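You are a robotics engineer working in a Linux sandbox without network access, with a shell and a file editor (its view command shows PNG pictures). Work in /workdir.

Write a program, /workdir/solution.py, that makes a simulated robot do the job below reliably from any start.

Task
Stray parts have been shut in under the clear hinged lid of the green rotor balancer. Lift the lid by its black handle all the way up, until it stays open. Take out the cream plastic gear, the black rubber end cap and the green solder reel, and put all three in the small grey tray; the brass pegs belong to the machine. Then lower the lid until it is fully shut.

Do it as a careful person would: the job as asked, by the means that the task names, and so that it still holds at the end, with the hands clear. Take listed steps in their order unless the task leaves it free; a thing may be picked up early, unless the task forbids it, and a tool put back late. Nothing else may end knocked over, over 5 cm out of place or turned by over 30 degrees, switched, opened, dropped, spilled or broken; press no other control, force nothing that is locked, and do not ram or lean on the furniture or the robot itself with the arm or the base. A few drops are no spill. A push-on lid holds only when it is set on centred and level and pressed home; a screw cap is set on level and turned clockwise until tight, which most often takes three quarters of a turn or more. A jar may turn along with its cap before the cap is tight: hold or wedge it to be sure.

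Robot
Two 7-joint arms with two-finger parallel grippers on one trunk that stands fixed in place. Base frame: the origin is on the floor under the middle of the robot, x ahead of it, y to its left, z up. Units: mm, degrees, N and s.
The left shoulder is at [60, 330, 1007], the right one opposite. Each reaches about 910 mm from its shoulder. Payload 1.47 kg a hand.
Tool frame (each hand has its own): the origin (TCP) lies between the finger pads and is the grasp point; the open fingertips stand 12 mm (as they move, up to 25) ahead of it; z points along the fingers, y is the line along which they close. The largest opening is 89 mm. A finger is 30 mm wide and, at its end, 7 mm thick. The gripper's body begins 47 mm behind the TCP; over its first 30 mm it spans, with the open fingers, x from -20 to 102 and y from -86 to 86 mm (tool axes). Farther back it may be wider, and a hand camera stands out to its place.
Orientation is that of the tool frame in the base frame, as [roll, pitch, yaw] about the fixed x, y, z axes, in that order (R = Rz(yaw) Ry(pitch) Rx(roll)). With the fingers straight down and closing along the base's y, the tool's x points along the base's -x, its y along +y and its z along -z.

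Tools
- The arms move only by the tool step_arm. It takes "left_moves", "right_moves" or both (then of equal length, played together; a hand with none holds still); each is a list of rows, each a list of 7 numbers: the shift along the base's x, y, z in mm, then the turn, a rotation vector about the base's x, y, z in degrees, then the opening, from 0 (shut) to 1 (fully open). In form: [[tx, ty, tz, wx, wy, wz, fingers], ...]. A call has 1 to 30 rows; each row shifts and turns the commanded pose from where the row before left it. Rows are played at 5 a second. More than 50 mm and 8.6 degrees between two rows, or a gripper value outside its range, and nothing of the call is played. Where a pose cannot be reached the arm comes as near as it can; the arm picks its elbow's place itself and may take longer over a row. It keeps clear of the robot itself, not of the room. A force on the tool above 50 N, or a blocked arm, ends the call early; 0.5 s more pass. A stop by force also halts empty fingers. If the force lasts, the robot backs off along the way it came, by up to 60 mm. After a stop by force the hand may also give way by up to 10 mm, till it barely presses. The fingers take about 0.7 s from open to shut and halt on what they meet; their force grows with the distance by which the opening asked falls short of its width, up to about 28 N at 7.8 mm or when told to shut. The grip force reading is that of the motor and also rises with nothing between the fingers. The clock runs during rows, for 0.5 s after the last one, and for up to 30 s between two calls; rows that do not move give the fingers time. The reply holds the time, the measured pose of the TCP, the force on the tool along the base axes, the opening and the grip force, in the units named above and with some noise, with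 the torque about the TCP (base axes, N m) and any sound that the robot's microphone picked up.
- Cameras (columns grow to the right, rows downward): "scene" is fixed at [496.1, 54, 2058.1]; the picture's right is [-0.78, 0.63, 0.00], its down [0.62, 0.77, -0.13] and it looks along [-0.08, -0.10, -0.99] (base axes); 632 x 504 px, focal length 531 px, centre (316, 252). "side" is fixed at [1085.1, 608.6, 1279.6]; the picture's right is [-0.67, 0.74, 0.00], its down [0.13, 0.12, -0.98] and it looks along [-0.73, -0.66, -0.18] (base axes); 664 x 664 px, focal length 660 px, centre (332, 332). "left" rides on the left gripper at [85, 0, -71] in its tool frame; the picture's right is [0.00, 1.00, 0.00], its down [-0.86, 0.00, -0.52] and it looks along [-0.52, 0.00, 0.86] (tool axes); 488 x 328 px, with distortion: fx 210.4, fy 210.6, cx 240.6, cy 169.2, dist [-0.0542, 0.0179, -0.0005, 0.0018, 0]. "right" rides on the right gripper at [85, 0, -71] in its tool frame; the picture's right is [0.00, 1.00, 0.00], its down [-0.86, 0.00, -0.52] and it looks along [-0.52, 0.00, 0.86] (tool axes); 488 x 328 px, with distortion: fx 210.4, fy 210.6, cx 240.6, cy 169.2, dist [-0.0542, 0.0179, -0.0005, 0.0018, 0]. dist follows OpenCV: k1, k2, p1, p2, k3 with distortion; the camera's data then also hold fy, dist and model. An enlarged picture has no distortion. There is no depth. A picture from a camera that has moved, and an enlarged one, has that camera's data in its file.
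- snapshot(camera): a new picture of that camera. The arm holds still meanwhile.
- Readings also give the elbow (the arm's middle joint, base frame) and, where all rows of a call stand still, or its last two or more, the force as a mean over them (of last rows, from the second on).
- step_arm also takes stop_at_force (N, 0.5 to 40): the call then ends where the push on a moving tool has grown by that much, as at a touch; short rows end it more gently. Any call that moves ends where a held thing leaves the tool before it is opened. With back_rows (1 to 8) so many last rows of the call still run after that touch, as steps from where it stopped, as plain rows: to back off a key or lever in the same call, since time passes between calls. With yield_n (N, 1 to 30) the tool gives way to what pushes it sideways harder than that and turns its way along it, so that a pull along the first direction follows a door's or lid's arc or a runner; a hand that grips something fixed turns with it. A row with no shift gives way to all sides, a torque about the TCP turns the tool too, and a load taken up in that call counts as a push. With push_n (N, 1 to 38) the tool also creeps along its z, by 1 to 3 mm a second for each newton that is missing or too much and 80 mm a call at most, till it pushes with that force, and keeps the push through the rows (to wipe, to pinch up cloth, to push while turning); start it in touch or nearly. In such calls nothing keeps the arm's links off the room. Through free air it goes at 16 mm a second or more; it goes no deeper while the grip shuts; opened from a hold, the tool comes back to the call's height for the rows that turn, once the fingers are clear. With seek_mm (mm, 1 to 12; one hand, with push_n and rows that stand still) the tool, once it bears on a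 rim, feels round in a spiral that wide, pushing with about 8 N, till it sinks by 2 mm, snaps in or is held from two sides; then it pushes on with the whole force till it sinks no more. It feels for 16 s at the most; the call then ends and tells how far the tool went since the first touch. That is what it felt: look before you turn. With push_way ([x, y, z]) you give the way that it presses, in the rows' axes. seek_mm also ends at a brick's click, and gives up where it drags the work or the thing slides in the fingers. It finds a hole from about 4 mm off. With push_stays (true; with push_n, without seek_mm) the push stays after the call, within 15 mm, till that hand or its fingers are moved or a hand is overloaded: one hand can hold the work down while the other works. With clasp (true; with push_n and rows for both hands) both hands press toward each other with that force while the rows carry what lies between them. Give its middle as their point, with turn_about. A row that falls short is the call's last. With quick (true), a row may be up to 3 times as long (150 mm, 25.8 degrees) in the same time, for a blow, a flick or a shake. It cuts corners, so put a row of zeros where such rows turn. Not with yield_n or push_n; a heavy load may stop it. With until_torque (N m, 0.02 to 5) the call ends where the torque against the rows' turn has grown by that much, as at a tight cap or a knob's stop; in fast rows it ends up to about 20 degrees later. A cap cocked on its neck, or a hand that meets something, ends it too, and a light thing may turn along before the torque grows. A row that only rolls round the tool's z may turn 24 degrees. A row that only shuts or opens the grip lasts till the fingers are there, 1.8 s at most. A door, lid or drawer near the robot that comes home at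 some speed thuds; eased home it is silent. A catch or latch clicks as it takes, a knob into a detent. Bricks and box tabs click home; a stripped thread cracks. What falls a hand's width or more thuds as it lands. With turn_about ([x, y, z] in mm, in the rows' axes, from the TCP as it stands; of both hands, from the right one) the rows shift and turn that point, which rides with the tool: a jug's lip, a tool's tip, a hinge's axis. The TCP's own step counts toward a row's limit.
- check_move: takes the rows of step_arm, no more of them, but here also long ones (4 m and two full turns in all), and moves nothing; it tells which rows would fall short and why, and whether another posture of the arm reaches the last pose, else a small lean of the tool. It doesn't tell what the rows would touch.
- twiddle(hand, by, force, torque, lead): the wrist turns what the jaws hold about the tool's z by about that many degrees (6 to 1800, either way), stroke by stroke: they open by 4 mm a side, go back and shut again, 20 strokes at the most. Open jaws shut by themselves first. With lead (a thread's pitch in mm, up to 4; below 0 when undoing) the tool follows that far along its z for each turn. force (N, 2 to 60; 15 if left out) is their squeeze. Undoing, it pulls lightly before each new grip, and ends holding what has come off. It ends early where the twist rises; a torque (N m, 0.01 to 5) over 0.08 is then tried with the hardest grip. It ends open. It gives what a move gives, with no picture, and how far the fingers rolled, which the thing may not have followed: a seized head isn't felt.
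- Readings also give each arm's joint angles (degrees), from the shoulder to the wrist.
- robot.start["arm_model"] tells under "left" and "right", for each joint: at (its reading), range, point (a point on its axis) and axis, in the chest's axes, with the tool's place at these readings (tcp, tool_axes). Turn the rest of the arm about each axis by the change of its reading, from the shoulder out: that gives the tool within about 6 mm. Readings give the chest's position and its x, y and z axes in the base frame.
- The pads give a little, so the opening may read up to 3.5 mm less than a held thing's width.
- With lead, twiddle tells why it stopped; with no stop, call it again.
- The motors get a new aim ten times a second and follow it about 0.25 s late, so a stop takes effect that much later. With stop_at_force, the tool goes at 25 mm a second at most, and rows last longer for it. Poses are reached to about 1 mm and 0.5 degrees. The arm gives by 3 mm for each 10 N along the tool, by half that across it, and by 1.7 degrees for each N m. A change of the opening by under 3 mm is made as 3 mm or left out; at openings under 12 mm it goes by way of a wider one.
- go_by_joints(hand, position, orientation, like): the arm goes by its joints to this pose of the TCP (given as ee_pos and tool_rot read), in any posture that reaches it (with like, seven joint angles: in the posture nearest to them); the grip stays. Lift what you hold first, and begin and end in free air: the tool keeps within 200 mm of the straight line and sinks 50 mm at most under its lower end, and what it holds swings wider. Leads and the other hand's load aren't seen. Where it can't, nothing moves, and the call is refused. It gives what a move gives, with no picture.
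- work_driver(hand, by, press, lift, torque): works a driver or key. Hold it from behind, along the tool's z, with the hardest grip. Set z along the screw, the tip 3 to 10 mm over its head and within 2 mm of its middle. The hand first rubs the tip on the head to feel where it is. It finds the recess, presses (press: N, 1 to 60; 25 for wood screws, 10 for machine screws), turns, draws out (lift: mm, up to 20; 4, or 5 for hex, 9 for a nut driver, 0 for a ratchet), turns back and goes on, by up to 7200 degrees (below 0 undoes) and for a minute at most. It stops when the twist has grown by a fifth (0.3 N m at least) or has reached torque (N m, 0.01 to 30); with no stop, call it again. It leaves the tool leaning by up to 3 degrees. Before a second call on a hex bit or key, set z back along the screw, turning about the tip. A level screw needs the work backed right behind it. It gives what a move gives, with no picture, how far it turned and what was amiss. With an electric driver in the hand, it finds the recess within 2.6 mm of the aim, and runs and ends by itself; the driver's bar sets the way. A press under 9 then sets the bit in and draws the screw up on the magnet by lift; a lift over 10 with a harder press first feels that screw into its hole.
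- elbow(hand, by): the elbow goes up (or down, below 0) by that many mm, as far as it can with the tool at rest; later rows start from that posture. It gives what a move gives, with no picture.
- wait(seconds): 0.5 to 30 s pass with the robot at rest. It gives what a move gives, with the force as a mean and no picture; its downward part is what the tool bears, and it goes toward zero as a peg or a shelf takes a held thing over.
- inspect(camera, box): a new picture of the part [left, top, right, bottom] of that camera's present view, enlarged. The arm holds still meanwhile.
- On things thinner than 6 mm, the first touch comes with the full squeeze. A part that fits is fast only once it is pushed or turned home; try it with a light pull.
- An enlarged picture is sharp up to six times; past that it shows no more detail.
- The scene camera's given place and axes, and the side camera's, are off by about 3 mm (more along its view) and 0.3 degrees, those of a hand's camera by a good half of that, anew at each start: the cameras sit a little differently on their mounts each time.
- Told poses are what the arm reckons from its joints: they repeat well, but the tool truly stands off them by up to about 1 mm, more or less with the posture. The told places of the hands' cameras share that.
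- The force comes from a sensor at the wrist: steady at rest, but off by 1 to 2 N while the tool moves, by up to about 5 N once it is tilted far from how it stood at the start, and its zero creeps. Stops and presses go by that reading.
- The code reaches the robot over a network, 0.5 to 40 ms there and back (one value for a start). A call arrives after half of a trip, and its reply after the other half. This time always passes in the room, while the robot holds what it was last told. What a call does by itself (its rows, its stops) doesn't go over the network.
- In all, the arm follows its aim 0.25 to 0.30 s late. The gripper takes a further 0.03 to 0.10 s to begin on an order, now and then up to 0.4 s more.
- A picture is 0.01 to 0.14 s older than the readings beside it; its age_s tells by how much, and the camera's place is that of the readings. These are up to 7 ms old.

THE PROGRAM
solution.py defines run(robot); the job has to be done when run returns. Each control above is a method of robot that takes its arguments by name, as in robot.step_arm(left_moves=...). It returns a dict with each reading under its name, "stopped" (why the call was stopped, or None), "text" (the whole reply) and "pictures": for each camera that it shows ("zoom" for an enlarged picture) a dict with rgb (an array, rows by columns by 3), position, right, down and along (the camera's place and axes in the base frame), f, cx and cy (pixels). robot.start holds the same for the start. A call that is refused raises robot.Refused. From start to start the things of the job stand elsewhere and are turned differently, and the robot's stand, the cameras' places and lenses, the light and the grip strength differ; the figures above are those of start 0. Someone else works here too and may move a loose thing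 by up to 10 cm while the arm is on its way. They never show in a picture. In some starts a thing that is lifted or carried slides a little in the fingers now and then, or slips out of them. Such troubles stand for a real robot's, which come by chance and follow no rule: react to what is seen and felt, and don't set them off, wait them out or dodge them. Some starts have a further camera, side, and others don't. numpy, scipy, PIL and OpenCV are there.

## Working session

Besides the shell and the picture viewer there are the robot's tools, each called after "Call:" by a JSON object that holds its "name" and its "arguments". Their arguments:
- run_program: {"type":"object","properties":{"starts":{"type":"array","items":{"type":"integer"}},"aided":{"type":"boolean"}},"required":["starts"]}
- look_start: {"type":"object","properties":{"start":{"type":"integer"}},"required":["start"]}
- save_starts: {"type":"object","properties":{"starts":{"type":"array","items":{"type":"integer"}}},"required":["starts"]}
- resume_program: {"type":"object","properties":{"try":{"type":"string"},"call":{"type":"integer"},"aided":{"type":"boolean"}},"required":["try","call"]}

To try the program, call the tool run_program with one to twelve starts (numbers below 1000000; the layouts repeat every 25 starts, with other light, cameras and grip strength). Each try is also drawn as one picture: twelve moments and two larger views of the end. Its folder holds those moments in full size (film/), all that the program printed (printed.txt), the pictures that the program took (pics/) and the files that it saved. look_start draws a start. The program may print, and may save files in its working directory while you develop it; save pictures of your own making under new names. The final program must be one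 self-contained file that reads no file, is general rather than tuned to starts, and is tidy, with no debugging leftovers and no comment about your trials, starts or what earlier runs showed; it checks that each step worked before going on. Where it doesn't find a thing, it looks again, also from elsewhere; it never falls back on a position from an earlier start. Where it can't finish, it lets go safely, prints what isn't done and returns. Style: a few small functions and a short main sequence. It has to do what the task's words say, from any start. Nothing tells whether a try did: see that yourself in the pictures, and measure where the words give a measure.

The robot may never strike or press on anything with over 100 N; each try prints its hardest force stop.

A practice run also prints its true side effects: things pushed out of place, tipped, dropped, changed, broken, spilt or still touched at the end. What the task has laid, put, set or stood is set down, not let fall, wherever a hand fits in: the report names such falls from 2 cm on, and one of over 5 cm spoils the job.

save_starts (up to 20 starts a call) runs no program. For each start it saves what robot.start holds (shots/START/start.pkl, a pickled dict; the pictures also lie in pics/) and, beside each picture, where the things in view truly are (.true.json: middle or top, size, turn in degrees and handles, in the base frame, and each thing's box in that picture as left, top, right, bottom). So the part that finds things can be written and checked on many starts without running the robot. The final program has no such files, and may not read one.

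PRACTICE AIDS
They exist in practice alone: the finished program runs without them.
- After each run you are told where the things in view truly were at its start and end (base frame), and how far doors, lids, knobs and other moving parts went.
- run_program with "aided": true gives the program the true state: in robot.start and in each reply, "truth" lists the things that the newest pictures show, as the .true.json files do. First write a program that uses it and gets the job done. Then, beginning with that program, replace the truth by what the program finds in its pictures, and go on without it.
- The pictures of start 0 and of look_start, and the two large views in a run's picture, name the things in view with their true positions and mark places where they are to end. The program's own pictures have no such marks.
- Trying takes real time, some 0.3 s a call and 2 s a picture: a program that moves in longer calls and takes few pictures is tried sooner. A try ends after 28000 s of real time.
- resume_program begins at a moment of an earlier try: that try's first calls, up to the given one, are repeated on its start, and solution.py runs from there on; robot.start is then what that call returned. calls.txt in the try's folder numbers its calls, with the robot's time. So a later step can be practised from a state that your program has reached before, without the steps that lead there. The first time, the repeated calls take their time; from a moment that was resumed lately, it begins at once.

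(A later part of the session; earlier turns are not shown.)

View /workdir/runs/010_start0/film.png

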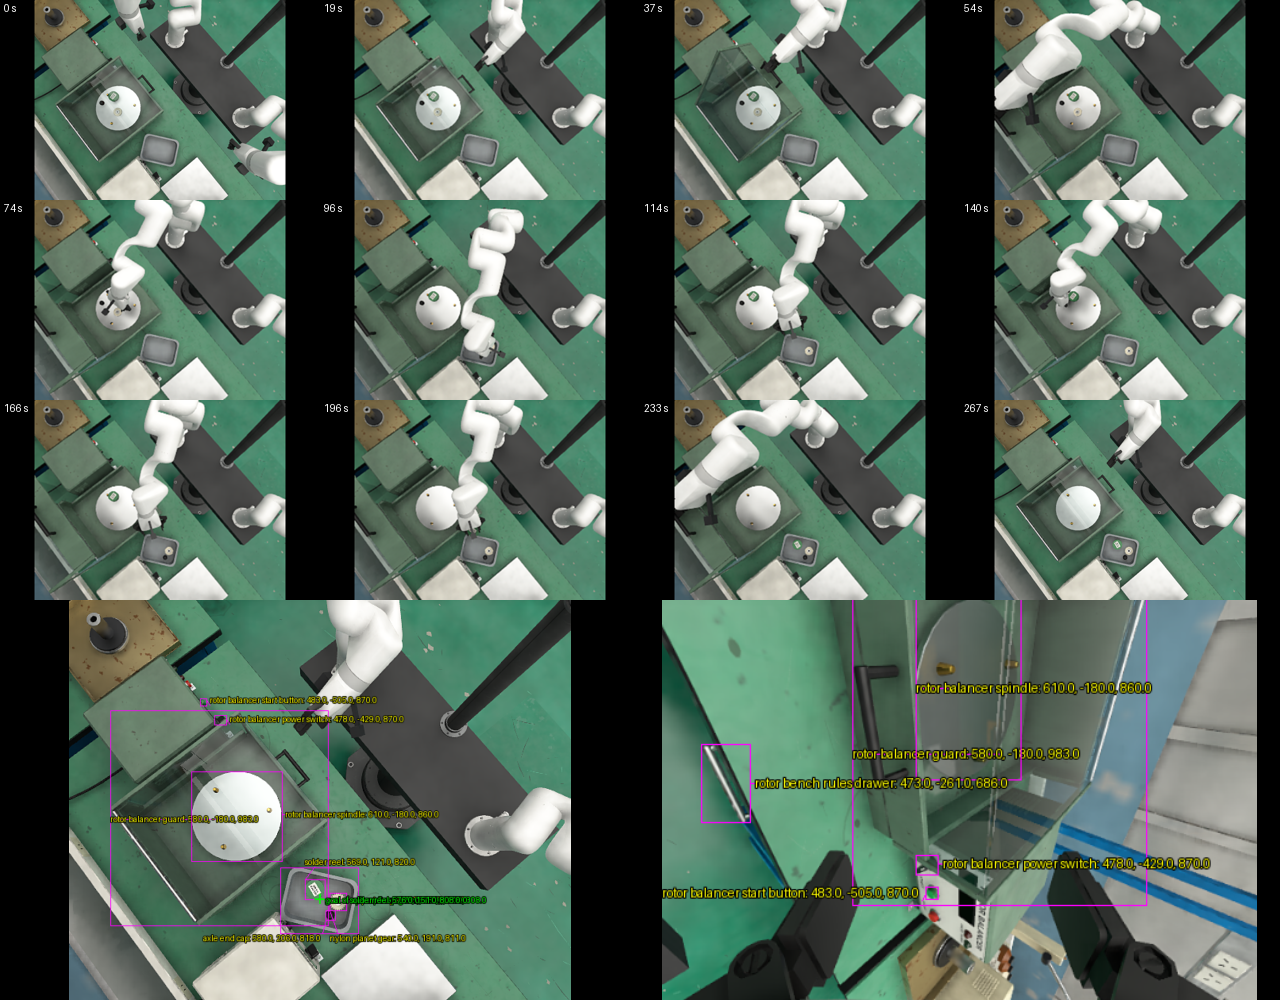

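Call:
{"name": "run_program", "arguments": {"starts": [26,27,28,29,30,33,35,37], "aided": true}}

```text
start 26: the program ran to its end; ended at 286 s after 171 calls; force stops 0; side effects: none; picture: runs/011_start26/film.png
truly, at the start (base frame, mm): rotor balancer guard middle [580.0, -30.0, 983.0], turned to -0.0 degrees (shut 0.0, open 95.0); nylon planet gear middle [513.0, -15.0, 872.0], turned 47.0 degrees; parts tray middle [590.0, 258.0, 826.0], turned -171.0 degrees; axle end cap middle [574.0, -97.0, 878.0], turned -116.0 degrees; solder reel middle [688.0, -59.0, 881.0], turned -34.0 degrees; rotor balancer start button middle [483.0, -355.0, 870.0], slid to -0.0 (shut 0.0, open 4.0); rotor balancer power switch middle [478.0, -279.0, 870.0], turned to -0.0 degrees (shut 0.0, open 90.0); rotor balancer stop button middle [483.0, -426.0, 870.0], slid to -0.0 (shut 0.0, open 4.0)
truly, at the end (base frame, mm): rotor balancer guard middle [580.0, -30.0, 983.0], turned to -0.0 degrees (shut 0.0, open 95.0); nylon planet gear middle [536.0, 250.0, 810.0], turned 27.0 degrees; parts tray middle [590.0, 258.0, 826.0], turned -171.0 degrees; axle end cap middle [568.0, 279.0, 817.0], turned -72.0 degrees; solder reel middle [611.0, 261.0, 820.0], turned -45.0 degrees; rotor balancer power switch middle [478.0, -279.0, 870.0], turned to -0.0 degrees (shut 0.0, open 90.0); rotor balancer spindle middle [610.0, -30.0, 860.0], turned to 0.1 degrees (shut 0.0, open 360.0); rotor balancer start button middle [483.0, -355.0, 870.0], slid to -0.0 (shut 0.0, open 4.0); rotor bench rules drawer middle [473.0, -111.0, 686.0], slid to 0.0 (shut 0.0, open 332.0)
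truly, parts that move: rotor balancer guard turns from 0 (shut) to 95 (open) degrees: -0 at the start, -0 to 95 on the way, -0 at the end; rotor balancer start button slides from 0 (shut) to 4 (open) mm: -0 at the start, -0 to -0 on the way, -0 at the end; rotor balancer power switch turns from 0 (shut) to 90 (open) degrees: -0 at the start, -0 to -0 on the way, -0 at the end; rotor balancer stop button slides from 0 (shut) to 4 (open) mm: -0 at the start, -0 to -0 on the way, -0 at the end; rotor balancer spindle turns from 0 (shut) to 360 (open) degrees: 0 at the start, 0 to 0.1 on the way, 0.1 at the end; rotor bench rules drawer slides from 0 (shut) to 332 (open) mm: 0 at the start, 0 to 0 on the way, 0 at the end; gauss meter zero button slides from 0 (shut) to 4 (open) mm: -0 at the start, -0 to -0 on the way, -0 at the end; gauss meter power switch turns from 0 (shut) to 90 (open) degrees: -0 at the start, -0 to -0 on the way, -0 at the end

start 27: the program ran to its end; ended at 293 s after 175 calls; force stops 0; side effects: none; picture: runs/011_start27/film.png
truly, at the start (base frame, mm): rotor balancer guard middle [630.0, -130.0, 983.0], turned to -0.0 degrees (shut 0.0, open 95.0); nylon planet gear middle [581.0, -122.0, 872.0], turned 10.0 degrees; parts tray middle [514.0, 236.0, 825.0], turned 134.0 degrees; axle end cap middle [673.0, -106.0, 878.0], turned 63.0 degrees; solder reel middle [671.0, -191.0, 881.0], turned -90.0 degrees; rotor balancer power switch middle [528.0, -379.0, 870.0], turned to -0.0 degrees (shut 0.0, open 90.0); rotor balancer start button middle [533.0, -455.0, 870.0], slid to -0.0 (shut 0.0, open 4.0); gauss meter probe arm middle [717.0, 500.0, 1096.0], turned to 75.0 degrees (shut 0.0, open 75.0)
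truly, at the end (base frame, mm): rotor balancer guard middle [630.0, -130.0, 983.0], turned to -0.0 degrees (shut 0.0, open 95.0); nylon planet gear middle [477.0, 275.0, 810.0], turned 63.0 degrees; parts tray middle [514.0, 236.0, 825.0], turned 134.0 degrees; axle end cap middle [532.0, 270.0, 816.0], turned 87.0 degrees; solder reel middle [507.0, 207.0, 819.0], turned -80.0 degrees; rotor balancer power switch middle [528.0, -379.0, 870.0], turned to -0.0 degrees (shut 0.0, open 90.0); rotor balancer spindle middle [660.0, -130.0, 860.0], turned to 0.1 degrees (shut 0.0, open 360.0); rotor balancer start button middle [533.0, -455.0, 870.0], slid to -0.0 (shut 0.0, open 4.0); rotor bench rules drawer middle [523.0, -211.0, 686.0], slid to 0.0 (shut 0.0, open 332.0)
truly, parts that move: rotor balancer guard turns from 0 (shut) to 95 (open) degrees: -0 at the start, -0 to 95 on the way, -0 at the end; rotor balancer power switch turns from 0 (shut) to 90 (open) degrees: -0 at the start, -0 to -0 on the way, -0 at the end; rotor balancer start button slides from 0 (shut) to 4 (open) mm: -0 at the start, -0 to -0 on the way, -0 at the end; gauss meter probe arm turns from 0 (shut) to 75 (open) degrees: 75 at the start, 75 to 75 on the way, 75 at the end; rotor balancer spindle turns from 0 (shut) to 360 (open) degrees: 0 at the start, 0 to 0.1 on the way, 0.1 at the end; rotor bench rules drawer slides from 0 (shut) to 332 (open) mm: 0 at the start, 0 to 0 on the way, 0 at the end; rotor balancer stop button slides from 0 (shut) to 4 (open) mm: -0 at the start, -0 to -0 on the way, -0 at the end; gauss meter zero button slides from 0 (shut) to 4 (open) mm: -0 at the start, -0 to -0 on the way, -0 at the end

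start 28: the program ran to its end; ended at 318 s after 218 calls; force stops 0; side effects: none; picture: runs/011_start28/film.png
truly, at the start (base frame, mm): rotor balancer guard middle [580.0, -80.0, 983.0], turned to -0.0 degrees (shut 0.0, open 95.0); nylon planet gear middle [564.0, -36.0, 872.0], turned -3.0 degrees; parts tray middle [516.0, 232.0, 825.0], turned 126.0 degrees; axle end cap middle [608.0, -108.0, 878.0], turned -94.0 degrees; solder reel middle [675.0, -107.0, 881.0], turned 107.0 degrees; rotor balancer power switch middle [478.0, -329.0, 870.0], turned to -0.0 degrees (shut 0.0, open 90.0); rotor balancer start button middle [483.0, -405.0, 870.0], slid to -0.0 (shut 0.0, open 4.0); rotor balancer stop button middle [483.0, -476.0, 870.0], slid to -0.0 (shut 0.0, open 4.0); gauss meter probe arm middle [667.0, 550.0, 1096.0], turned to 75.0 degrees (shut 0.0, open 75.0)
truly, at the end (base frame, mm): rotor balancer guard middle [580.0, -80.0, 983.0], turned to -0.0 degrees (shut 0.0, open 95.0); nylon planet gear middle [564.0, -36.0, 872.0], turned -3.0 degrees; parts tray middle [516.0, 232.0, 825.0], turned 126.0 degrees; axle end cap middle [511.0, 289.0, 816.0], turned -47.0 degrees; solder reel middle [482.0, 246.0, 819.0], turned 142.0 degrees; rotor balancer power switch middle [478.0, -329.0, 870.0], turned to -0.0 degrees (shut 0.0, open 90.0); rotor balancer spindle middle [610.0, -80.0, 860.0], turned to 0.0 degrees (shut 0.0, open 360.0); rotor balancer start button middle [483.0, -405.0, 870.0], slid to -0.0 (shut 0.0, open 4.0); rotor bench rules drawer middle [473.0, -161.0, 686.0], slid to 0.0 (shut 0.0, open 332.0); magnetiser fire button middle [463.0, 761.0, 955.0], slid to -0.0 (shut 0.0, open 4.0)
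truly, parts that move: rotor balancer guard turns from 0 (shut) to 95 (open) degrees: -0 at the start, -0 to 95 on the way, -0 at the end; rotor balancer power switch turns from 0 (shut) to 90 (open) degrees: -0 at the start, -0 to -0 on the way, -0 at the end; rotor balancer start button slides from 0 (shut) to 4 (open) mm: -0 at the start, -0 to -0 on the way, -0 at the end; rotor balancer stop button slides from 0 (shut) to 4 (open) mm: -0 at the start, -0 to -0 on the way, -0 at the end; gauss meter probe arm turns from 0 (shut) to 75 (open) degrees: 75 at the start, 75 to 75 on the way, 75 at the end; magnetiser fire button slides from 0 (shut) to 4 (open) mm: -0 at the start, -0 to -0 on the way, -0 at the end; rotor balancer spindle turns from 0 (shut) to 360 (open) degrees: -0 at the start, -0 to -0 on the way, 0 at the end; rotor bench rules drawer slides from 0 (shut) to 332 (open) mm: 0 at the start, 0 to 0 on the way, 0 at the end
Not done: the gear is not in the tray: the gear can't be taken hold of

start 29: the program ran to its end; ended at 293 s after 172 calls; force stops 0; side effects: none; picture: runs/011_start29/film.png
truly, at the start (base frame, mm): rotor balancer guard middle [630.0, -130.0, 983.0], turned to -0.0 degrees (shut 0.0, open 95.0); nylon planet gear middle [630.0, -47.0, 872.0], turned 53.0 degrees; parts tray middle [467.0, 170.0, 825.0], turned 91.0 degrees; axle end cap middle [700.0, -28.0, 878.0], turned 79.0 degrees; solder reel middle [741.0, -160.0, 881.0], turned 174.0 degrees; rotor balancer power switch middle [528.0, -379.0, 870.0], turned to -0.0 degrees (shut 0.0, open 90.0); rotor balancer start button middle [533.0, -455.0, 870.0], slid to -0.0 (shut 0.0, open 4.0); gauss meter probe arm middle [717.0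, 500.0, 1096.0], turned to 75.0 degrees (shut 0.0, open 75.0)
truly, at the end (base frame, mm): rotor balancer guard middle [630.0, -130.0, 983.0], turned to -0.0 degrees (shut 0.0, open 95.0); nylon planet gear middle [477.0, 225.0, 810.0], turned 106.0 degrees; parts tray middle [467.0, 170.0, 825.0], turned 91.0 degrees; axle end cap middle [432.0, 203.0, 816.0], turned 58.0 degrees; solder reel middle [480.0, 157.0, 819.0], turned -146.0 degrees; rotor balancer power switch middle [528.0, -379.0, 870.0], turned to -0.0 degrees (shut 0.0, open 90.0); rotor balancer spindle middle [660.0, -130.0, 860.0], turned to -0.1 degrees (shut 0.0, open 360.0); rotor balancer start button middle [533.0, -455.0, 870.0], slid to -0.0 (shut 0.0, open 4.0); rotor bench rules drawer middle [523.0, -211.0, 686.0], slid to 0.0 (shut 0.0, open 332.0)
truly, parts that move: rotor balancer guard turns from 0 (shut) to 95 (open) degrees: -0 at the start, -0 to 95 on the way, -0 at the end; rotor balancer power switch turns from 0 (shut) to 90 (open) degrees: -0 at the start, -0 to -0 on the way, -0 at the end; rotor balancer start button slides from 0 (shut) to 4 (open) mm: -0 at the start, -0 to -0 on the way, -0 at the end; gauss meter probe arm turns from 0 (shut) to 75 (open) degrees: 75 at the start, 75 to 75 on the way, 75 at the end; rotor balancer spindle turns from 0 (shut) to 360 (open) degrees: -0 at the start, -0.1 to -0 on the way, -0.1 at the end; rotor bench rules drawer slides from 0 (shut) to 332 (open) mm: 0 at the start, 0 to 0 on the way, 0 at the end; rotor balancer stop button slides from 0 (shut) to 4 (open) mm: -0 at the start, -0 to -0 on the way, -0 at the end; gauss meter zero button slides from 0 (shut) to 4 (open) mm: -0 at the start, -0 to -0 on the way, -0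 at the end

start 30: the program ran to its end; ended at 682 s after 490 calls; force stops 0; side effects: cap on the floor; picture: runs/011_start30/film.png
truly, at the start (base frame, mm): rotor balancer guard middle [630.0, -30.0, 983.0], turned to -0.0 degrees (shut 0.0, open 95.0); nylon planet gear middle [575.0, -29.0, 872.0], turned -42.0 degrees; parts tray middle [526.0, 277.0, 825.0], turned -175.0 degrees; axle end cap middle [665.0, -68.0, 878.0], turned -151.0 degrees; solder reel middle [703.0, 14.0, 881.0], turned -8.0 degrees; rotor balancer power switch middle [528.0, -279.0, 870.0], turned to -0.0 degrees (shut 0.0, open 90.0); rotor balancer start button middle [533.0, -355.0, 870.0], slid to -0.0 (shut 0.0, open 4.0); rotor balancer stop button middle [533.0, -426.0, 870.0], slid to -0.0 (shut 0.0, open 4.0)
truly, at the end (base frame, mm): rotor balancer guard middle [630.0, -30.0, 983.0], turned to -0.0 degrees (shut 0.0, open 95.0); nylon planet gear middle [471.0, 271.0, 810.0], turned -62.0 degrees; parts tray middle [526.0, 277.0, 825.0], turned -175.0 degrees; axle end cap middle [172.0, 527.0, 13.0], turned 11.0 degrees; solder reel middle [622.0, 9.0, 893.0], turned -42.0 degrees; rotor balancer power switch middle [528.0, -279.0, 870.0], turned to -0.0 degrees (shut 0.0, open 90.0); rotor balancer spindle middle [660.0, -30.0, 860.0], turned to 0.1 degrees (shut 0.0, open 360.0); rotor balancer start button middle [533.0, -355.0, 870.0], slid to -0.0 (shut 0.0, open 4.0); rotor bench rules drawer middle [523.0, -111.0, 686.0], slid to 0.0 (shut 0.0, open 332.0)
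truly, parts that move: rotor balancer guard turns from 0 (shut) to 95 (open) degrees: -0 at the start, -0 to 95 on the way, -0 at the end; rotor balancer power switch turns from 0 (shut) to 90 (open) degrees: -0 at the start, -0 to -0 on the way, -0 at the end; rotor balancer start button slides from 0 (shut) to 4 (open) mm: -0 at the start, -0 to -0 on the way, -0 at the end; rotor balancer stop button slides from 0 (shut) to 4 (open) mm: -0 at the start, -0 to -0 on the way, -0 at the end; rotor balancer spindle turns from 0 (shut) to 360 (open) degrees: 0 at the start, -0.1 to 0.1 on the way, 0.1 at the end; rotor bench rules drawer slides from 0 (shut) to 332 (open) mm: 0 at the start, 0 to 0 on the way, 0 at the end; gauss meter zero button slides from 0 (shut) to 4 (open) mm: -0 at the start, -0 to -0 on the way, -0 at the end; gauss meter power switch turns from 0 (shut) to 90 (open) degrees: -0 at the start, -0 to -0 on the way, -0 at the end
Not done: the cap is not in the tray: the cap is nowhere to be seen
Not done: the reel is not in the tray: the reel can't be taken hold of

start 33: the program ran to its end; ended at 285 s after 167 calls; force stops 0; side effects: none; picture: runs/011_start33/film.png
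truly, at the start (base frame, mm): rotor balancer guard middle [680.0, -130.0, 983.0], turned to -0.0 degrees (shut 0.0, open 95.0); nylon planet gear middle [692.0, -41.0, 872.0], turned 13.0 degrees; parts tray middle [535.0, 223.0, 825.0], turned 163.0 degrees; axle end cap middle [738.0, -219.0, 878.0], turned 110.0 degrees; solder reel middle [744.0, -139.0, 881.0], turned -69.0 degrees; rotor balancer power switch middle [578.0, -379.0, 870.0], turned to -0.0 degrees (shut 0.0, open 90.0)
truly, at the end (base frame, mm): rotor balancer guard middle [680.0, -130.0, 983.0], turned to -0.0 degrees (shut 0.0, open 95.0); nylon planet gear middle [484.0, 238.0, 810.0], turned -20.0 degrees; parts tray middle [535.0, 223.0, 825.0], turned 163.0 degrees; axle end cap middle [526.0, 250.0, 816.0], turned 124.0 degrees; solder reel middle [559.0, 195.0, 819.0], turned -19.0 degrees; rotor balancer power switch middle [578.0, -379.0, 870.0], turned to -0.0 degrees (shut 0.0, open 90.0); rotor balancer spindle middle [710.0, -130.0, 860.0], turned to -0.1 degrees (shut 0.0, open 360.0); rotor balancer start button middle [583.0, -455.0, 870.0], slid to -0.0 (shut 0.0, open 4.0); rotor bench rules drawer middle [573.0, -211.0, 686.0], slid to 0.0 (shut 0.0, open 332.0)
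truly, parts that move: rotor balancer guard turns from 0 (shut) to 95 (open) degrees: -0 at the start, -0 to 93 on the way, -0 at the end; rotor balancer power switch turns from 0 (shut) to 90 (open) degrees: -0 at the start, -0 to -0 on the way, -0 at the end; rotor balancer spindle turns from 0 (shut) to 360 (open) degrees: 0 at the start, -0.1 to 0 on the way, -0.1 at the end; rotor balancer start button slides from 0 (shut) to 4 (open) mm: -0 at the start, -0 to -0 on the way, -0 at the end; rotor bench rules drawer slides from 0 (shut) to 332 (open) mm: 0 at the start, 0 to 0 on the way, 0 at the end; rotor balancer stop button slides from 0 (shut) to 4 (open) mm: -0 at the start, -0 to -0 on the way, -0 at the end; gauss meter zero button slides from 0 (shut) to 4 (open) mm: -0 at the start, -0 to -0 on the way, -0 at the end; gauss meter power switch turns from 0 (shut) to 90 (open) degrees: -0 at the start, -0 to -0 on the way, -0 at the end

start 35: the program ran to its end; ended at 315 s after 188 calls; force stops 0; side effects: none; picture: runs/011_start35/film.png
truly, at the start (base frame, mm): rotor balancer guard middle [680.0, -180.0, 983.0], turned to -0.0 degrees (shut 0.0, open 95.0); nylon planet gear middle [608.0, -169.0, 872.0], turned -170.0 degrees; parts tray middle [512.0, 193.0, 825.0], turned -174.0 degrees; axle end cap middle [772.0, -142.0, 878.0], turned -56.0 degrees; solder reel middle [719.0, -231.0, 881.0], turned -8.0 degrees; rotor balancer power switch middle [578.0, -429.0, 870.0], turned to -0.0 degrees (shut 0.0, open 90.0)
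truly, at the end (base frame, mm): rotor balancer guard middle [680.0, -180.0, 983.0], turned to -0.0 degrees (shut 0.0, open 95.0); nylon planet gear middle [566.0, 210.0, 810.0], turned 179.0 degrees; parts tray middle [512.0, 193.0, 825.0], turned -173.0 degrees; axle end cap middle [540.0, 160.0, 816.0], turned 37.0 degrees; solder reel middle [483.0, 189.0, 819.0], turned 13.0 degrees; rotor balancer power switch middle [578.0, -429.0, 870.0], turned to -0.0 degrees (shut 0.0, open 90.0); rotor balancer spindle middle [710.0, -180.0, 860.0], turned to 0.1 degrees (shut 0.0, open 360.0); rotor balancer start button middle [583.0, -505.0, 870.0], slid to -0.0 (shut 0.0, open 4.0); rotor bench rules drawer middle [573.0, -261.0, 686.0], slid to 0.0 (shut 0.0, open 332.0)
truly, parts that move: rotor balancer guard turns from 0 (shut) to 95 (open) degrees: -0 at the start, -0 to 95 on the way, -0 at the end; rotor balancer power switch turns from 0 (shut) to 90 (open) degrees: -0 at the start, -0 to -0 on the way, -0 at the end; rotor balancer spindle turns from 0 (shut) to 360 (open) degrees: -0 at the start, -0 to 0.1 on the way, 0.1 at the end; rotor balancer start button slides from 0 (shut) to 4 (open) mm: -0 at the start, -0 to -0 on the way, -0 at the end; rotor bench rules drawer slides from 0 (shut) to 332 (open) mm: 0 at the start, 0 to 0 on the way, 0 at the end; rotor balancer stop button slides from 0 (shut) to 4 (open) mm: -0 at the start, -0 to -0 on the way, -0 at the end; gauss meter zero button slides from 0 (shut) to 4 (open) mm: -0 at the start, -0 to -0 on the way, -0 at the end; gauss meter power switch turns from 0 (shut) to 90 (open) degrees: -0 at the start, -0 to -0 on the way, -0 at the end

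start 37: the program ran to its end; ended at 298 s after 181 calls; force stops 0; side effects: none; picture: runs/011_start37/film.png
truly, at the start (base frame, mm): rotor balancer guard middle [580.0, -80.0, 983.0], turned to -0.0 degrees (shut 0.0, open 95.0); nylon planet gear middle [591.0, -23.0, 872.0], turned 140.0 degrees; parts tray middle [397.0, 316.0, 825.0], turned 166.0 degrees; axle end cap middle [659.0, -42.0, 878.0], turned -17.0 degrees; solder reel middle [690.0, -116.0, 881.0], turned -117.0 degrees; rotor balancer power switch middle [478.0, -329.0, 870.0], turned to -0.0 degrees (shut 0.0, open 90.0); rotor balancer start button middle [483.0, -405.0, 870.0], slid to -0.0 (shut 0.0, open 4.0); rotor balancer stop button middle [483.0, -476.0, 870.0], slid to -0.0 (shut 0.0, open 4.0); gauss meter probe arm middle [667.0, 550.0, 1096.0], turned to 75.0 degrees (shut 0.0, open 75.0)
truly, at the end (base frame, mm): rotor balancer guard middle [580.0, -80.0, 983.0], turned to -0.0 degrees (shut 0.0, open 95.0); nylon planet gear middle [346.0, 328.0, 810.0], turned 105.0 degrees; parts tray middle [397.0, 316.0, 825.0], turned 166.0 degrees; axle end cap middle [372.0, 358.0, 816.0], turned 20.0 degrees; solder reel middle [415.0, 285.0, 819.0], turned -70.0 degrees; rotor balancer power switch middle [478.0, -329.0, 870.0], turned to -0.0 degrees (shut 0.0, open 90.0); rotor balancer spindle middle [610.0, -80.0, 860.0], turned to -0.0 degrees (shut 0.0, open 360.0); rotor balancer start button middle [483.0, -405.0, 870.0], slid to -0.0 (shut 0.0, open 4.0); rotor bench rules drawer middle [473.0, -161.0, 686.0], slid to 0.0 (shut 0.0, open 332.0); magnetiser fire button middle [463.0, 761.0, 955.0], slid to -0.0 (shut 0.0, open 4.0)
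truly, parts that move: rotor balancer guard turns from 0 (shut) to 95 (open) degrees: -0 at the start, -0 to 95 on the way, -0 at the end; rotor balancer power switch turns from 0 (shut) to 90 (open) degrees: -0 at the start, -0 to -0 on the way, -0 at the end; rotor balancer start button slides from 0 (shut) to 4 (open) mm: -0 at the start, -0 to -0 on the way, -0 at the end; rotor balancer stop button slides from 0 (shut) to 4 (open) mm: -0 at the start, -0 to -0 on the way, -0 at the end; gauss meter probe arm turns from 0 (shut) to 75 (open) degrees: 75 at the start, 75 to 75 on the way, 75 at the end; magnetiser fire button slides from 0 (shut) to 4 (open) mm: -0 at the start, -0 to -0 on the way, -0 at the end; rotor balancer spindle turns from 0 (shut) to 360 (open) degrees: 0 at the start, 0 to 0 on the way, -0 at the end; rotor bench rules drawer slides from 0 (shut) to 332 (open) mm: 0 at the start, 0 to 0 on the way, 0 at the end
```

```bash
cd /workdir && sed -n 5,45p runs/011_start28/log.txt | cut -c1-300
```

```text
find_machine [] -> origin err [-2.3 -0.2  0.9] yaw 0.00 lens [0.7 0.2 0.3] #16 t 18.7 p [-105.2   -0.3  210.3] F [ 1.4 -0.2 -1. ] gap 88.7 q [54, -45, 14, 158, -39, 53, -3] lid -0.0
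swing ['bar_grip', 0, 90.0, 2] -> 90.0 #32 t 47.1 p [309.9 -20.4 650.7] F [-5.2 -0.6 -7.7] gap 11.6 q [28, 14, -4, 60, -40, 38, -50] lid 89.9
swing ['bar_grip', 90.0, 90, 0.2] -> 90.0 #32 t 47.1 p [309.9 -20.4 650.7] F [-5.2 -0.6 -7.7] gap 11.6 q [28, 14, -4, 60, -40, 38, -50] lid 89.9
   scores [0.77]
lid_angle [] -> 90.2 #37 t 51.5 p [225.  -21.2 671.1] F [ 1.5 -0.5 -1.7] gap 88.7 q [32, -2, -2, 76, -48, 41, -43] lid 89.9
swing ['bar_push', 89.2, 93.5, 1] -> 93.5 #42 t 60.3 p [314.6 -32.4 657.4] F [-5.7 -1.3 -3.1] gap 0.0 q [28, 10, -9, 70, -62, 22, -29] lid 92.4
swing ['bar_push', 93.5, 96.5, 0.2] -> 96.5 #43 t 64.2 p [335.2 -32.7 660.3] F [-10.9  -2.6  -4.9] gap 0.0 q [27, 14, -10, 65, -63, 19, -27] lid 95.0
   scores [0.9]
lid_angle [95.0] -> 95.6 #47 t 67.1 p [225.5 -21.  670.7] F [ 1.4 -0.6 -1.8] gap 88.7 q [34, -2, -4, 76, -48, 41, -43] lid 95.0
   scores [0.94]
   pic 7 #51 at [ 80 330   0] tray/pegs/gear/cap/reel [0.86, -1.0, 0.25, 0.36, -1.0] tray [123.  311.5   0. ] err [-3.3 -0.7]
   pic 8 #54 at [218.   0.  66.] tray/pegs/gear/cap/reel [0.09, 0.8, 0.96, 1.0, 1.0] gear [172.4  45.9  66. ] err [-2.   1.8] cap [215.5 -27.5  66. ] err [-2.8  0.3] reel [282.4 -25.9  66. ] err [-3.   0.9]
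   pic 9 #57 at [172.4  45.9  66. ] tray/pegs/gear/cap/reel [-1.0, -1.0, 0.12, 1.0, 0.06] cap [215.8 -26.2  66. ] err [-2.5  1.6]
pick ['gear'] -> False true (array([174.3,  44.2,  71.1]), 0) #57 t 80.4 p [138.9  26.4 175.9] F [ 0.5 -0.1 -0.7] gap 88.7 q [35, 1, -4, 121, -3, 39, 6] lid 95.0
   pic 10 #60 at [172.4  45.9  66. ] tray/pegs/gear/cap/reel [0.15, 0.82, 1.0, 0.99, 1.0] gear [172.7  45.3  66. ] err [-1.6  1.1] cap [215.2 -27.2  66. ] err [-3.1  0.6] reel [282.7 -25.9  66. ] err [-2.6  0.9]
   pic 11 #63 at [172.7  45.3  66. ] tray/pegs/gear/cap/reel [0.04, -1.0, 0.11, 1.0, 0.08] cap [215.8 -26.2  66. ] err [-2.5  1.6]
pick ['gear'] -> False true (array([174.3,  44.2,  71.1]), 0) #63 t 87.4 p [139.2  25.8 175.4] F [ 0.6  0.1 -0.4] gap 88.7 q [33, 1, -2, 121, -3, 38, 6] lid 95.0
   pic 12 #66 at [172.7  45.3  66. ] tray/pegs/gear/cap/reel [-1.0, 0.8, 1.0, 0.99, 1.0] gear [172.4  45.6  66. ] err [-2.   1.4] cap [215.2 -26.9  66. ] err [-3.1  0.9] reel [282.4 -25.6  66. ] err [-3.   1.2]
   pic 13 #69 at [172.4  45.6  66. ] tray/pegs/gear/cap/reel [0.01, -1.0, 0.23, 1.0, 0.06] cap [215.8 -25.9  66. ] err [-2.5  1.9]
pick ['gear'] -> False true (array([174.3,  44.2,  71.1]), 0) #69 t 94.1 p [139.   26.5 175.4] F [ 0.6 -0.1 -0.6] gap 88.7 q [33, 1, -2, 122, -3, 37, 7] lid 95.0
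   pic 14 #72 at [172.4  45.6  66. ] tray/pegs/gear/cap/reel [0.09, 0.83, 1.0, 0.99, 1.0] gear [172.4  45.3  66. ] err [-2.   1.1] cap [215.2 -27.2  66. ] err [-3.1  0.6] reel [282.4 -25.6  66. ] err [-3.   1.2]
   pic 15 #75 at [172.4  45.3  66. ] tray/pegs/gear/cap/reel [0.02, -1.0, 0.29, 1.0, 0.04] cap [215.5 -26.2  66. ] err [-2.8  1.6]
pick ['gear'] -> False true (array([174.3,  44.2,  71.1]), 0) #75 t 100.7 p [139.   25.5 174.9] F [ 0.5 -0.1 -0.4] gap 88.7 q [30, 1, 1, 122, -2, 38, 6] lid 95.0
   pic 16 #78 at [172.4  45.3  66. ] tray/pegs/gear/cap/reel [0.08, 0.82, 1.0, 0.99, 1.0] gear [172.4  45.6  66. ] err [-2.   1.4] cap [215.2 -26.9  66. ] err [-3.1  0.9] reel [282.7 -25.6  66. ] err [-2.6  1.2]
   pic 17 #81 at [172.4  45.6  66. ] tray/pegs/gear/cap/reel [-0.0, -1.0, 0.13, 1.0, -1.0] cap [215.8 -25.9  66. ] err [-2.5  1.9]
pick ['gear'] -> False true (array([174.3,  44.2,  71.1]), 0) #81 t 107.6 p [139.  26. 175.] F [ 0.7  0.1 -0.4] gap 88.7 q [28, 1, 3, 121, -2, 38, 6] lid 95.0
   pic 18 #84 at [172.4  45.6  66. ] tray/pegs/gear/cap/reel [0.03, 0.79, 1.0, 0.99, 1.0] gear [172.7  45.6  66. ] err [-1.6  1.4] cap [215.2 -27.2  66. ] err [-3.1  0.6] reel [282.4 -25.9  66. ] err [-3.   0.9]
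   pic 19 #87 at [172.7  45.6  66. ] tray/pegs/gear/cap/reel [-0.01, -1.0, 0.1, 1.0, 0.06] cap [215.8 -26.2  66. ] err [-2.5  1.6]
pick ['gear'] -> False true (array([174.3,  44.2,  71.1]), 0) #87 t 114.6 p [139.4  26.1 174.2] F [ 0.4  0.1 -0.5] gap 88.7 q [26, 1, 5, 121, -3, 38, 6] lid 95.0
   pic 20 #90 at [172.7  45.6  66. ] tray/pegs/gear/cap/reel [-1.0, 0.79, 1.0, 0.99, 1.0] gear [172.7  45.6  66. ] err [-1.6  1.4] cap [215.2 -26.9  66. ] err [-3.1  0.9] reel [282.7 -25.6  66. ] err [-2.6  1.2]
   pic 21 #93 at [215.2 -26.9  66. ] tray/pegs/gear/cap/reel [0.04, -1.0, 0.31, 1.0, -1.0] cap [216.1 -27.2  66. ] err [-2.2  0.6]
touch_down [35] -> -5.4 #97 t 134.6 p [212.  -28.8  91.3] F [ 0.5 -0.1 -0.3] gap 41.2 q [20, 15, 2, 118, -4, 27, 8] lid 95.0
pick ['cap'] -> True true (array([218.3, -27.8, 112.1]), 0) #100 t 138.8 p [211.9 -29.2 130.3] F [ 0.8 -0.3 -0.6] gap 17.7 q [20, 12, 2, 116, -4, 33, 7] lid 95.0
   pic 22 #103 at [123.  311.5   0. ] tray/pegs/gear/cap/reel [0.88, -1.0, -1.0, 0.24, 0.18] tray [123.5 312.    0. ] err [-2.8 -0.2]
touch_down [62] -> -0.3 #107 t 157.6 p [117.  364.   32.8] F [0.2 0.2 0. ] gap 17.7 q [51, 54, 4, 66, -1, 41, -8] lid 95.0
set_down ['cap', 62] -> False true (array([121.3, 369.2,  15.1]), 0) #111 t 163.6 p [ 96.1 335.8 150.1] F [-0.2  0.3 -0.4] gap 88.7 q [50, 38, 6, 73, -1, 49, -7] lid 95.0
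   pic 23 #114 at [123.5 312.    0. ] tray/pegs/gear/cap/reel [0.86, -1.0, 0.32, 0.94, 0.17] tray [123.5 312.    0. ] err [-2.8 -0.2] cap [118.2 367.3   4. ] err [-3.1 -1.9]
   pic 24 #117 at [282.7 -25.6  66. ] tray/pegs/gear/cap/reel [0.06, 0.84, 0.18, 0.26, 1.0] reel [283.  -25.6  66. ] err [-2.3  1.2]
   pic 25 #120 at [283.  -25.6  66. ] tray/pegs/gear/cap/reel [-0.01, 0.0, 0.33, 0.24, 0.98] reel [283.3 -25.6  66. ] err [-2.   1.2]
touch_down [35] -> -7.9 #124 t 185.7 p [280.4 -25.8  86.1] F [ 0.5 -0.3 -0.1] gap 70.9 q [19, 27, 1, 102, -4, 32, 7] lid 95.0
pick ['reel'] -> True true (array([285.3, -25.8, 115.1]), 0) #127 t 189.9 p [280.7 -26.1 128.1] F [ 0.5  0.  -1.7] gap 56.0 q [19, 23, 2, 99, -4, 37, 7] lid 95.0
```

```bash
cd /workdir && grep -v "^   pic" runs/011_start30/log.txt | cut -c1-260 | head -70
```

```text
   scores [0.96]
   scores [0.99]
   scores [1.0]
   scores [1.0]
find_machine [] -> origin err [0.8 0.4 2.4] yaw 0.47 lens [0.1 1.1 0.1] #16 t 19.0 p [-105.     2.3  208.8] F [-0.3 -0.1  0.2] gap 88.8 q [65, -27, -1, 146, -54, 53, 6] lid -0.0
swing ['bar_grip', 0, 87.1, 2] -> 87.1 #31 t 46.1 p [287.3 -25.1 645.5] F [-6.5 -2.5 -7. ] gap 11.5 q [36, 27, -15, 44, -35, 38, -50] lid 87.4
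swing ['bar_grip', 87.1, 87.1, 0.2] -> 87.1 #31 t 46.1 p [287.3 -25.1 645.5] F [-6.5 -2.5 -7. ] gap 11.5 q [36, 27, -15, 44, -35, 38, -50] lid 87.4
   scores [0.78]
lid_angle [87.1] -> 86.6 #36 t 50.5 p [202.2 -22.  658.7] F [-0.1 -0.3  0.3] gap 88.8 q [48, 8, -17, 68, -51, 39, -38] lid 87.4
swing ['bar_push', 85.6, 93.5, 1] -> 93.5 #41 t 60.1 p [315.2 -32.6 659.4] F [-6.6 -1.4 -0.2] gap 0.0 q [33, 33, -18, 39, -38, 28, -45] lid 93.0
swing ['bar_push', 93.5, 95.5, 0.2] -> 95.5 #42 t 63.1 p [330.1 -32.8 661.4] F [-6.8 -1.2 -0.4] gap 0.0 q [29, 42, -17, 26, -34, 29, -48] lid 95.0
   scores [0.62]
lid_angle [95.0] -> 94.1 #46 t 66.0 p [224.8 -21.5 670.6] F [-0.3 -0.3  0.2] gap 88.8 q [44, 16, -17, 54, -38, 43, -49] lid 95.0
   scores [0.61]
touch_down [35] -> -6.2 #60 t 92.1 p [129.4  -1.7  88.8] F [-0.2 -0.5  0.2] gap 62.9 q [43, 17, -13, 116, 10, 28, -11] lid 95.0
pick ['gear'] -> True true (array([132.2,   0.5, 104.6]), 0) #63 t 96.5 p [129.9  -2.  129.2] F [-0.1 -0.3 -0.4] gap 46.3 q [43, 14, -14, 113, 8, 34, -9] lid 95.0
touch_down [62] -> 0.1 #70 t 114.0 p [ 28.7 300.4  32. ] F [-0.4 -0.8  0.2] gap 46.3 q [74, 53, -23, 69, 4, 48, 46] lid 95.0
set_down ['gear', 62] -> False true (array([ 30.7, 300.3,   7.6]), 0) #74 t 120.0 p [  8.6 271.6 149.7] F [ 0.  -0.3  0. ] gap 88.8 q [77, 38, -25, 75, 1, 56, 46] lid 95.0
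touch_down [35] -> -4.7 #87 t 143.2 p [218.5 -40.9  92. ] F [-0.1 -0.4  0.3] gap 41.3 q [30, 27, -7, 100, 3, 34, 2] lid 95.0
pick ['cap'] -> True true (array([221.9, -39.3, 110.6]), 0) #90 t 147.5 p [218.5 -40.5 130.8] F [-0.2 -0.2  0.1] gap 18.5 q [30, 24, -7, 97, 2, 39, 3] lid 95.0
   ! 91 ['stopped in row 5 (right hand): the held thing left the tool; the commanded pose is now the measured one']
   ! 92 ['heard: thud, thud, thud, thud']
   ! 149 ["right hand out of reach, approached as far as the arm can: row 13 (row 13: the arm would meet the robot's body; short by 11.0 mm and 1.0 degrees)"]
   ! 170 ['right hand out of reach, approached as far as the arm can: row 5 (row 5: the arm is stretched; short by 22.0 mm and 2.0 degrees)']
touch_down [35] -> -7.4 #182 t 272.9 p [257.9  40.5  86.6] F [-0.3 -0.7  0.4] gap 70.8 q [7, 46, 32, 76, -33, 46, 22] lid 95.0
   ! 185 ['stopped in row 5 (right hand): the held thing left the tool; the commanded pose is now the measured one']
pick ['reel'] -> False true (array([259.6,  42.4,  78.6]), 0) #189 t 282.1 p [226.2  25.  173.6] F [ 0.  -0.1 -0.1] gap 88.8 q [2, 34, 36, 82, -27, 52, 19] lid 95.0
touch_down [35] -> -7.3 #202 t 305.0 p [258.5  39.3  86.7] F [ 0.  -0.3  0.8] gap 70.8 q [7, 46, 31, 76, -32, 46, 21] lid 95.0
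pick ['reel'] -> True true (array([260.6,  41.4, 113.6]), 0) #205 t 309.4 p [258.4  39.  128.5] F [-0.1 -0.3 -0.6] gap 53.3 q [7, 44, 32, 73, -30, 51, 19] lid 95.0
   ! 206 ['heard: thud', 'stopped in row 7 (right hand): the held thing left the tool; the commanded pose is now the measured one']
pick ['reel'] -> False true (array([179.5,  37.1,  90.6]), 90) #233 t 342.6 p [154.   25.2 173.2] F [-0.2 -0.2  0.4] gap 88.8 q [-94, -33, 114, 100, 39, 50, -20] lid 95.0
pick ['reel'] -> False true (array([179.5,  37.1,  90.6]), 90) #248 t 361.9 p [154.6  25.3 173.3] F [-0.1 -0.4  0.1] gap 88.8 q [-105, -25, 129, 100, 26, 46, -12] lid 95.0
pick ['reel'] -> False true (array([179.5,  37.1,  90.6]), 90) #263 t 381.1 p [154.5  25.8 173.8] F [ 0.  -0.5  0.4] gap 88.8 q [-121, -19, 149, 101, 12, 43, -4] lid 95.0
pick ['reel'] -> False true (array([179.5,  37.1,  90.6]), 90) #278 t 400.7 p [155.8  25.7 174.3] F [ 0.2 -0.4  0.5] gap 88.8 q [-121, -19, 150, 100, 12, 44, -3] lid 95.0
   ! 336 ["right hand out of reach, approached as far as the arm can: row 13 (row 13: the arm would meet the robot's body; short by 17.0 mm and 1.0 degrees)"]
   ! 357 ['right hand out of reach, approached as far as the arm can: row 5 (row 5: the arm is stretched; short by 31.0 mm and 2.0 degrees)']
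pick ['reel'] -> False true (array([179.5,  37.1,  90.6]), 90) #365 t 512.9 p [152.6  27.  174.1] F [ 0.  -0.3  0.2] gap 88.8 q [-11, 24, 50, 100, -28, 47, 22] lid 95.0
pick ['reel'] -> False true (array([179.5,  37.1,  90.6]), 90) #380 t 531.5 p [155.5  24.9 175.2] F [ 0.2 -0.1  0.1] gap 88.8 q [-100, -28, 122, 100, 31, 47, -15] lid 95.0
pick ['reel'] -> False true (array([179.5,  37.1,  90.6]), 90) #395 t 549.3 p [155.1  26.  173.5] F [-0.2 -0.4  0.3] gap 88.8 q [-114, -21, 141, 101, 17, 43, -6] lid 95.0
pick ['reel'] -> False true (array([179.5,  37.1,  90.6]), 90) #410 t 567.7 p [154.9  25.4 174.8] F [ 0.  -0.6  0.4] gap 88.8 q [-121, -19, 149, 101, 12, 43, -3] lid 95.0
pick ['reel'] -> False true (array([179.5,  37.1,  90.6]), 90) #425 t 586.7 p [154.8  24.7 173.6] F [-0.1 -0.2  0.1] gap 88.8 q [-121, -19, 149, 101, 12, 43, -3] lid 95.0
pick ['reel'] -> False true (array([179.5,  37.1,  90.6]), 90) #440 t 605.1 p [155.2  26.2 174.1] F [ 0.  -0.4  0.1] gap 88.8 q [-119, -19, 147, 101, 14, 43, -5] lid 95.0
lid_angle [94.1] -> 94.2 #457 t 630.0 p [225.5 -22.3 670.7] F [-0.2 -0.2  0.2] gap 88.8 q [-119, -18, 137, 55, -24, 40, -54] lid 95.0
swing ['lip_grip', 94.2, 86.6, 1] -> 86.6 #462 t 640.0 p [242.9 -21.4 600.4] F [4.5 1.5 3.7] gap 4.8 q [-94, -20, 104, 80, -64, 12, -7] lid 87.6
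swing ['lip_grip', 86.6, 86.6, 0.2] -> 86.6 #462 t 640.0 p [242.9 -21.4 600.4] F [4.5 1.5 3.7] gap 4.8 q [-94, -20, 104, 80, -64, 12, -7] lid 87.6
   scores [0.63]
lid_angle [86.6] -> 86.8 #467 t 644.4 p [198.4 -22.4 657.6] F [-0.3 -0.6  0.5] gap 88.8 q [-90, -12, 111, 72, -36, 32, -43] lid 87.6
swing ['bar_grip', 86.8, 1.5, 2] -> 1.5 #482 t 671.1 p [-13.2 -20.4 125.6] F [0.  1.7 2.1] gap 11.5 q [-75, 19, 125, 147, -93, 48, 28] lid 1.8
swing ['bar_grip', 1.5, -1.5, 0.2] -> 0.0 #484 t 675.3 p [ -9.5 -20.4 111.9] F [-1.8  1.9  0.8] gap 11.5 q [-74, 16, 122, 146, -94, 45, 30] lid -0.0
   scores [0.62]
lid_angle [0.0] -> -0.1 #489 t 680.3 p [-76.6 -21.6 169.6] F [-0.2 -0.2  0.2] gap 88.3 q [-76, 34, 140, 151, -82, 65, 22] lid -0.0
   scores [0.72]
```

```bash
cd /workdir && grep -E "swing|lid_angle|find_machine|!" runs/011_start33/log.txt runs/011_start35/log.txt -h | cut -c1-260
```

```text
find_machine [] -> origin err [ 1.  -0.8  2.3] yaw -0.19 lens [-0.6  0.7 -0.1] #16 t 19.2 p [-103.8   -2.4  207.6] F [ 0.1 -0.8 -0.6] gap 88.9 q [51, -41, -9, 158, -57, 41, -10] lid -0.0
swing ['bar_grip', 0, 86.8, 2] -> 86.8 #31 t 46.2 p [284.8 -21.3 645.4] F [-6.3  0.  -8.7] gap 11.5 q [27, 28, -19, 45, -16, 30, -66] lid 87.3
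swing ['bar_grip', 86.8, 86.8, 0.2] -> 86.8 #31 t 46.2 p [284.8 -21.3 645.4] F [-6.3  0.  -8.7] gap 11.5 q [27, 28, -19, 45, -16, 30, -66] lid 87.3
lid_angle [86.8] -> 87.2 #36 t 50.7 p [200.2 -21.8 658.2] F [-0.9 -1.2 -0.9] gap 88.9 q [41, 6, -25, 72, -37, 27, -51] lid 87.3
swing ['bar_push', 86.2, 93.5, 1] -> 93.5 #41 t 60.4 p [315.4 -33.  659.1] F [-7.6 -1.5 -3.1] gap 0.0 q [20, 40, -18, 29, -14, 25, -66] lid 93.0
swing ['bar_push', 93.5, 93.5, 0.2] -> 93.5 #41 t 60.4 p [315.4 -33.  659.1] F [-7.6 -1.5 -3.1] gap 0.0 q [20, 40, -18, 29, -14, 25, -66] lid 93.0
lid_angle [93.5] -> 92.6 #45 t 63.1 p [224.2 -21.8 671.5] F [-0.7 -1.2 -0.8] gap 88.5 q [35, 16, -22, 57, -22, 34, -63] lid 93.0
lid_angle [92.6] -> 92.8 #134 t 231.8 p [225.  -21.4 671. ] F [-0.7 -1.1 -0.9] gap 88.9 q [22, 15, -5, 56, -31, 36, -59] lid 93.0
swing ['lip_grip', 92.8, 86.3, 1] -> 86.3 #139 t 242.6 p [242.3 -21.6 598. ] F [ 6.5 -0.9 -1.5] gap 4.9 q [34, 11, -26, 76, -85, 10, -1] lid 87.1
swing ['lip_grip', 86.3, 86.3, 0.2] -> 86.3 #139 t 242.6 p [242.3 -21.6 598. ] F [ 6.5 -0.9 -1.5] gap 4.9 q [34, 11, -26, 76, -85, 10, -1] lid 87.1
lid_angle [86.3] -> 87.0 #144 t 247.9 p [196.6 -21.9 656.6] F [-0.7 -1.3 -1. ] gap 88.9 q [38, 5, -21, 74, -40, 26, -49] lid 87.0
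swing ['bar_grip', 87.0, 1.5, 2] -> 1.5 #159 t 274.7 p [-10.7 -22.8 122.4] F [-0.9 -1.8  0.2] gap 11.5 q [33, -13, -9, 150, -104, 21, 30] lid 1.9
swing ['bar_grip', 1.5, -1.5, 0.2] -> -0.5 #161 t 279.0 p [ -6.9 -22.8 108.1] F [-0.5 -1.  -0.6] gap 11.5 q [33, -10, -9, 148, -107, 20, 33] lid -0.0
lid_angle [0.0] -> 0.1 #166 t 283.1 p [-76.9 -21.1 168.7] F [-0.4 -0.8 -0.7] gap 88.9 q [36, -34, -4, 161, -76, 27, 5] lid -0.0
find_machine [] -> origin err [-0.5 -0.4  0.9] yaw 0.09 lens [-0.7  0.5 -0.2] #16 t 19.0 p [-103.9   -1.9  209.8] F [-0.5 -2.6  0.7] gap 88.8 q [42, -51, -9, 164, -54, 38, -21] lid -0.0
swing ['bar_grip', 0, 88.0, 2] -> 88.0 #31 t 45.7 p [293.8 -22.1 648.3] F [-6.1 -2.1 -6. ] gap 11.6 q [23, 28, -20, 46, -6, 30, -75] lid 88.2
swing ['bar_grip', 88.0, 88.0, 0.2] -> 88.0 #31 t 45.7 p [293.8 -22.1 648.3] F [-6.1 -2.1 -6. ] gap 11.6 q [23, 28, -20, 46, -6, 30, -75] lid 88.2
lid_angle [88.0] -> 88.0 #36 t 50.1 p [209.3 -21.7 662.8] F [-0.5 -3.9  1.2] gap 88.8 q [36, 6, -25, 73, -26, 25, -62] lid 88.3
swing ['bar_push', 87.0, 93.5, 1] -> 93.5 #41 t 59.5 p [315.5 -34.  658.7] F [-5.8 -4.4  1.4] gap 0.0 q [20, 32, -20, 45, -8, 16, -72] lid 92.9
swing ['bar_push', 93.5, 95.7, 0.2] -> 95.3 #43 t 63.8 p [331.8 -34.  661.7] F [-3.1 -4.2  0.1] gap 0.0 q [16, 41, -18, 31, -6, 19, -73] lid 95.0
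lid_angle [95.0] -> 94.7 #47 t 66.5 p [224.5 -21.7 671. ] F [-0.5 -3.8  1.1] gap 88.8 q [34, 11, -25, 64, -16, 30, -69] lid 95.0
lid_angle [94.7] -> 94.7 #155 t 263.4 p [225.2 -22.5 670.9] F [-0.3 -4.1  1.5] gap 88.8 q [30, 11, -20, 64, -18, 30, -68] lid 95.0
swing ['lip_grip', 94.7, 87.5, 1] -> 87.5 #160 t 273.9 p [249.6 -22.3 601.6] F [ 3.9 -4.   2.3] gap 4.8 q [58, 16, -63, 82, -53, -4, -23] lid 87.9
swing ['lip_grip', 87.5, 87.5, 0.2] -> 87.5 #160 t 273.9 p [249.6 -22.3 601.6] F [ 3.9 -4.   2.3] gap 4.8 q [58, 16, -63, 82, -53, -4, -23] lid 87.9
lid_angle [87.5] -> 87.8 #165 t 278.6 p [206.3 -21.1 660.9] F [-0.5 -3.8  1.2] gap 88.8 q [130, -13, -104, 72, -57, 32, -47] lid 87.9
swing ['bar_grip', 87.8, 1.5, 2] -> 1.5 #180 t 305.4 p [-13.4 -22.2 126.1] F [-0.9  0.4  2.9] gap 11.6 q [68, -29, -51, 155, -110, 32, 18] lid 1.8
swing ['bar_grip', 1.5, -1.5, 0.2] -> 0.0 #182 t 309.4 p [ -9.8 -22.  112. ] F [ 0.  -0.5  1.8] gap 11.6 q [70, -26, -54, 154, -113, 30, 22] lid -0.0
lid_angle [0.0] -> 0.1 #187 t 313.4 p [-76.7 -21.9 169.3] F [-0.5 -2.9  0.8] gap 88.8 q [59, -50, -34, 166, -89, 43, 0] lid -0.0
```

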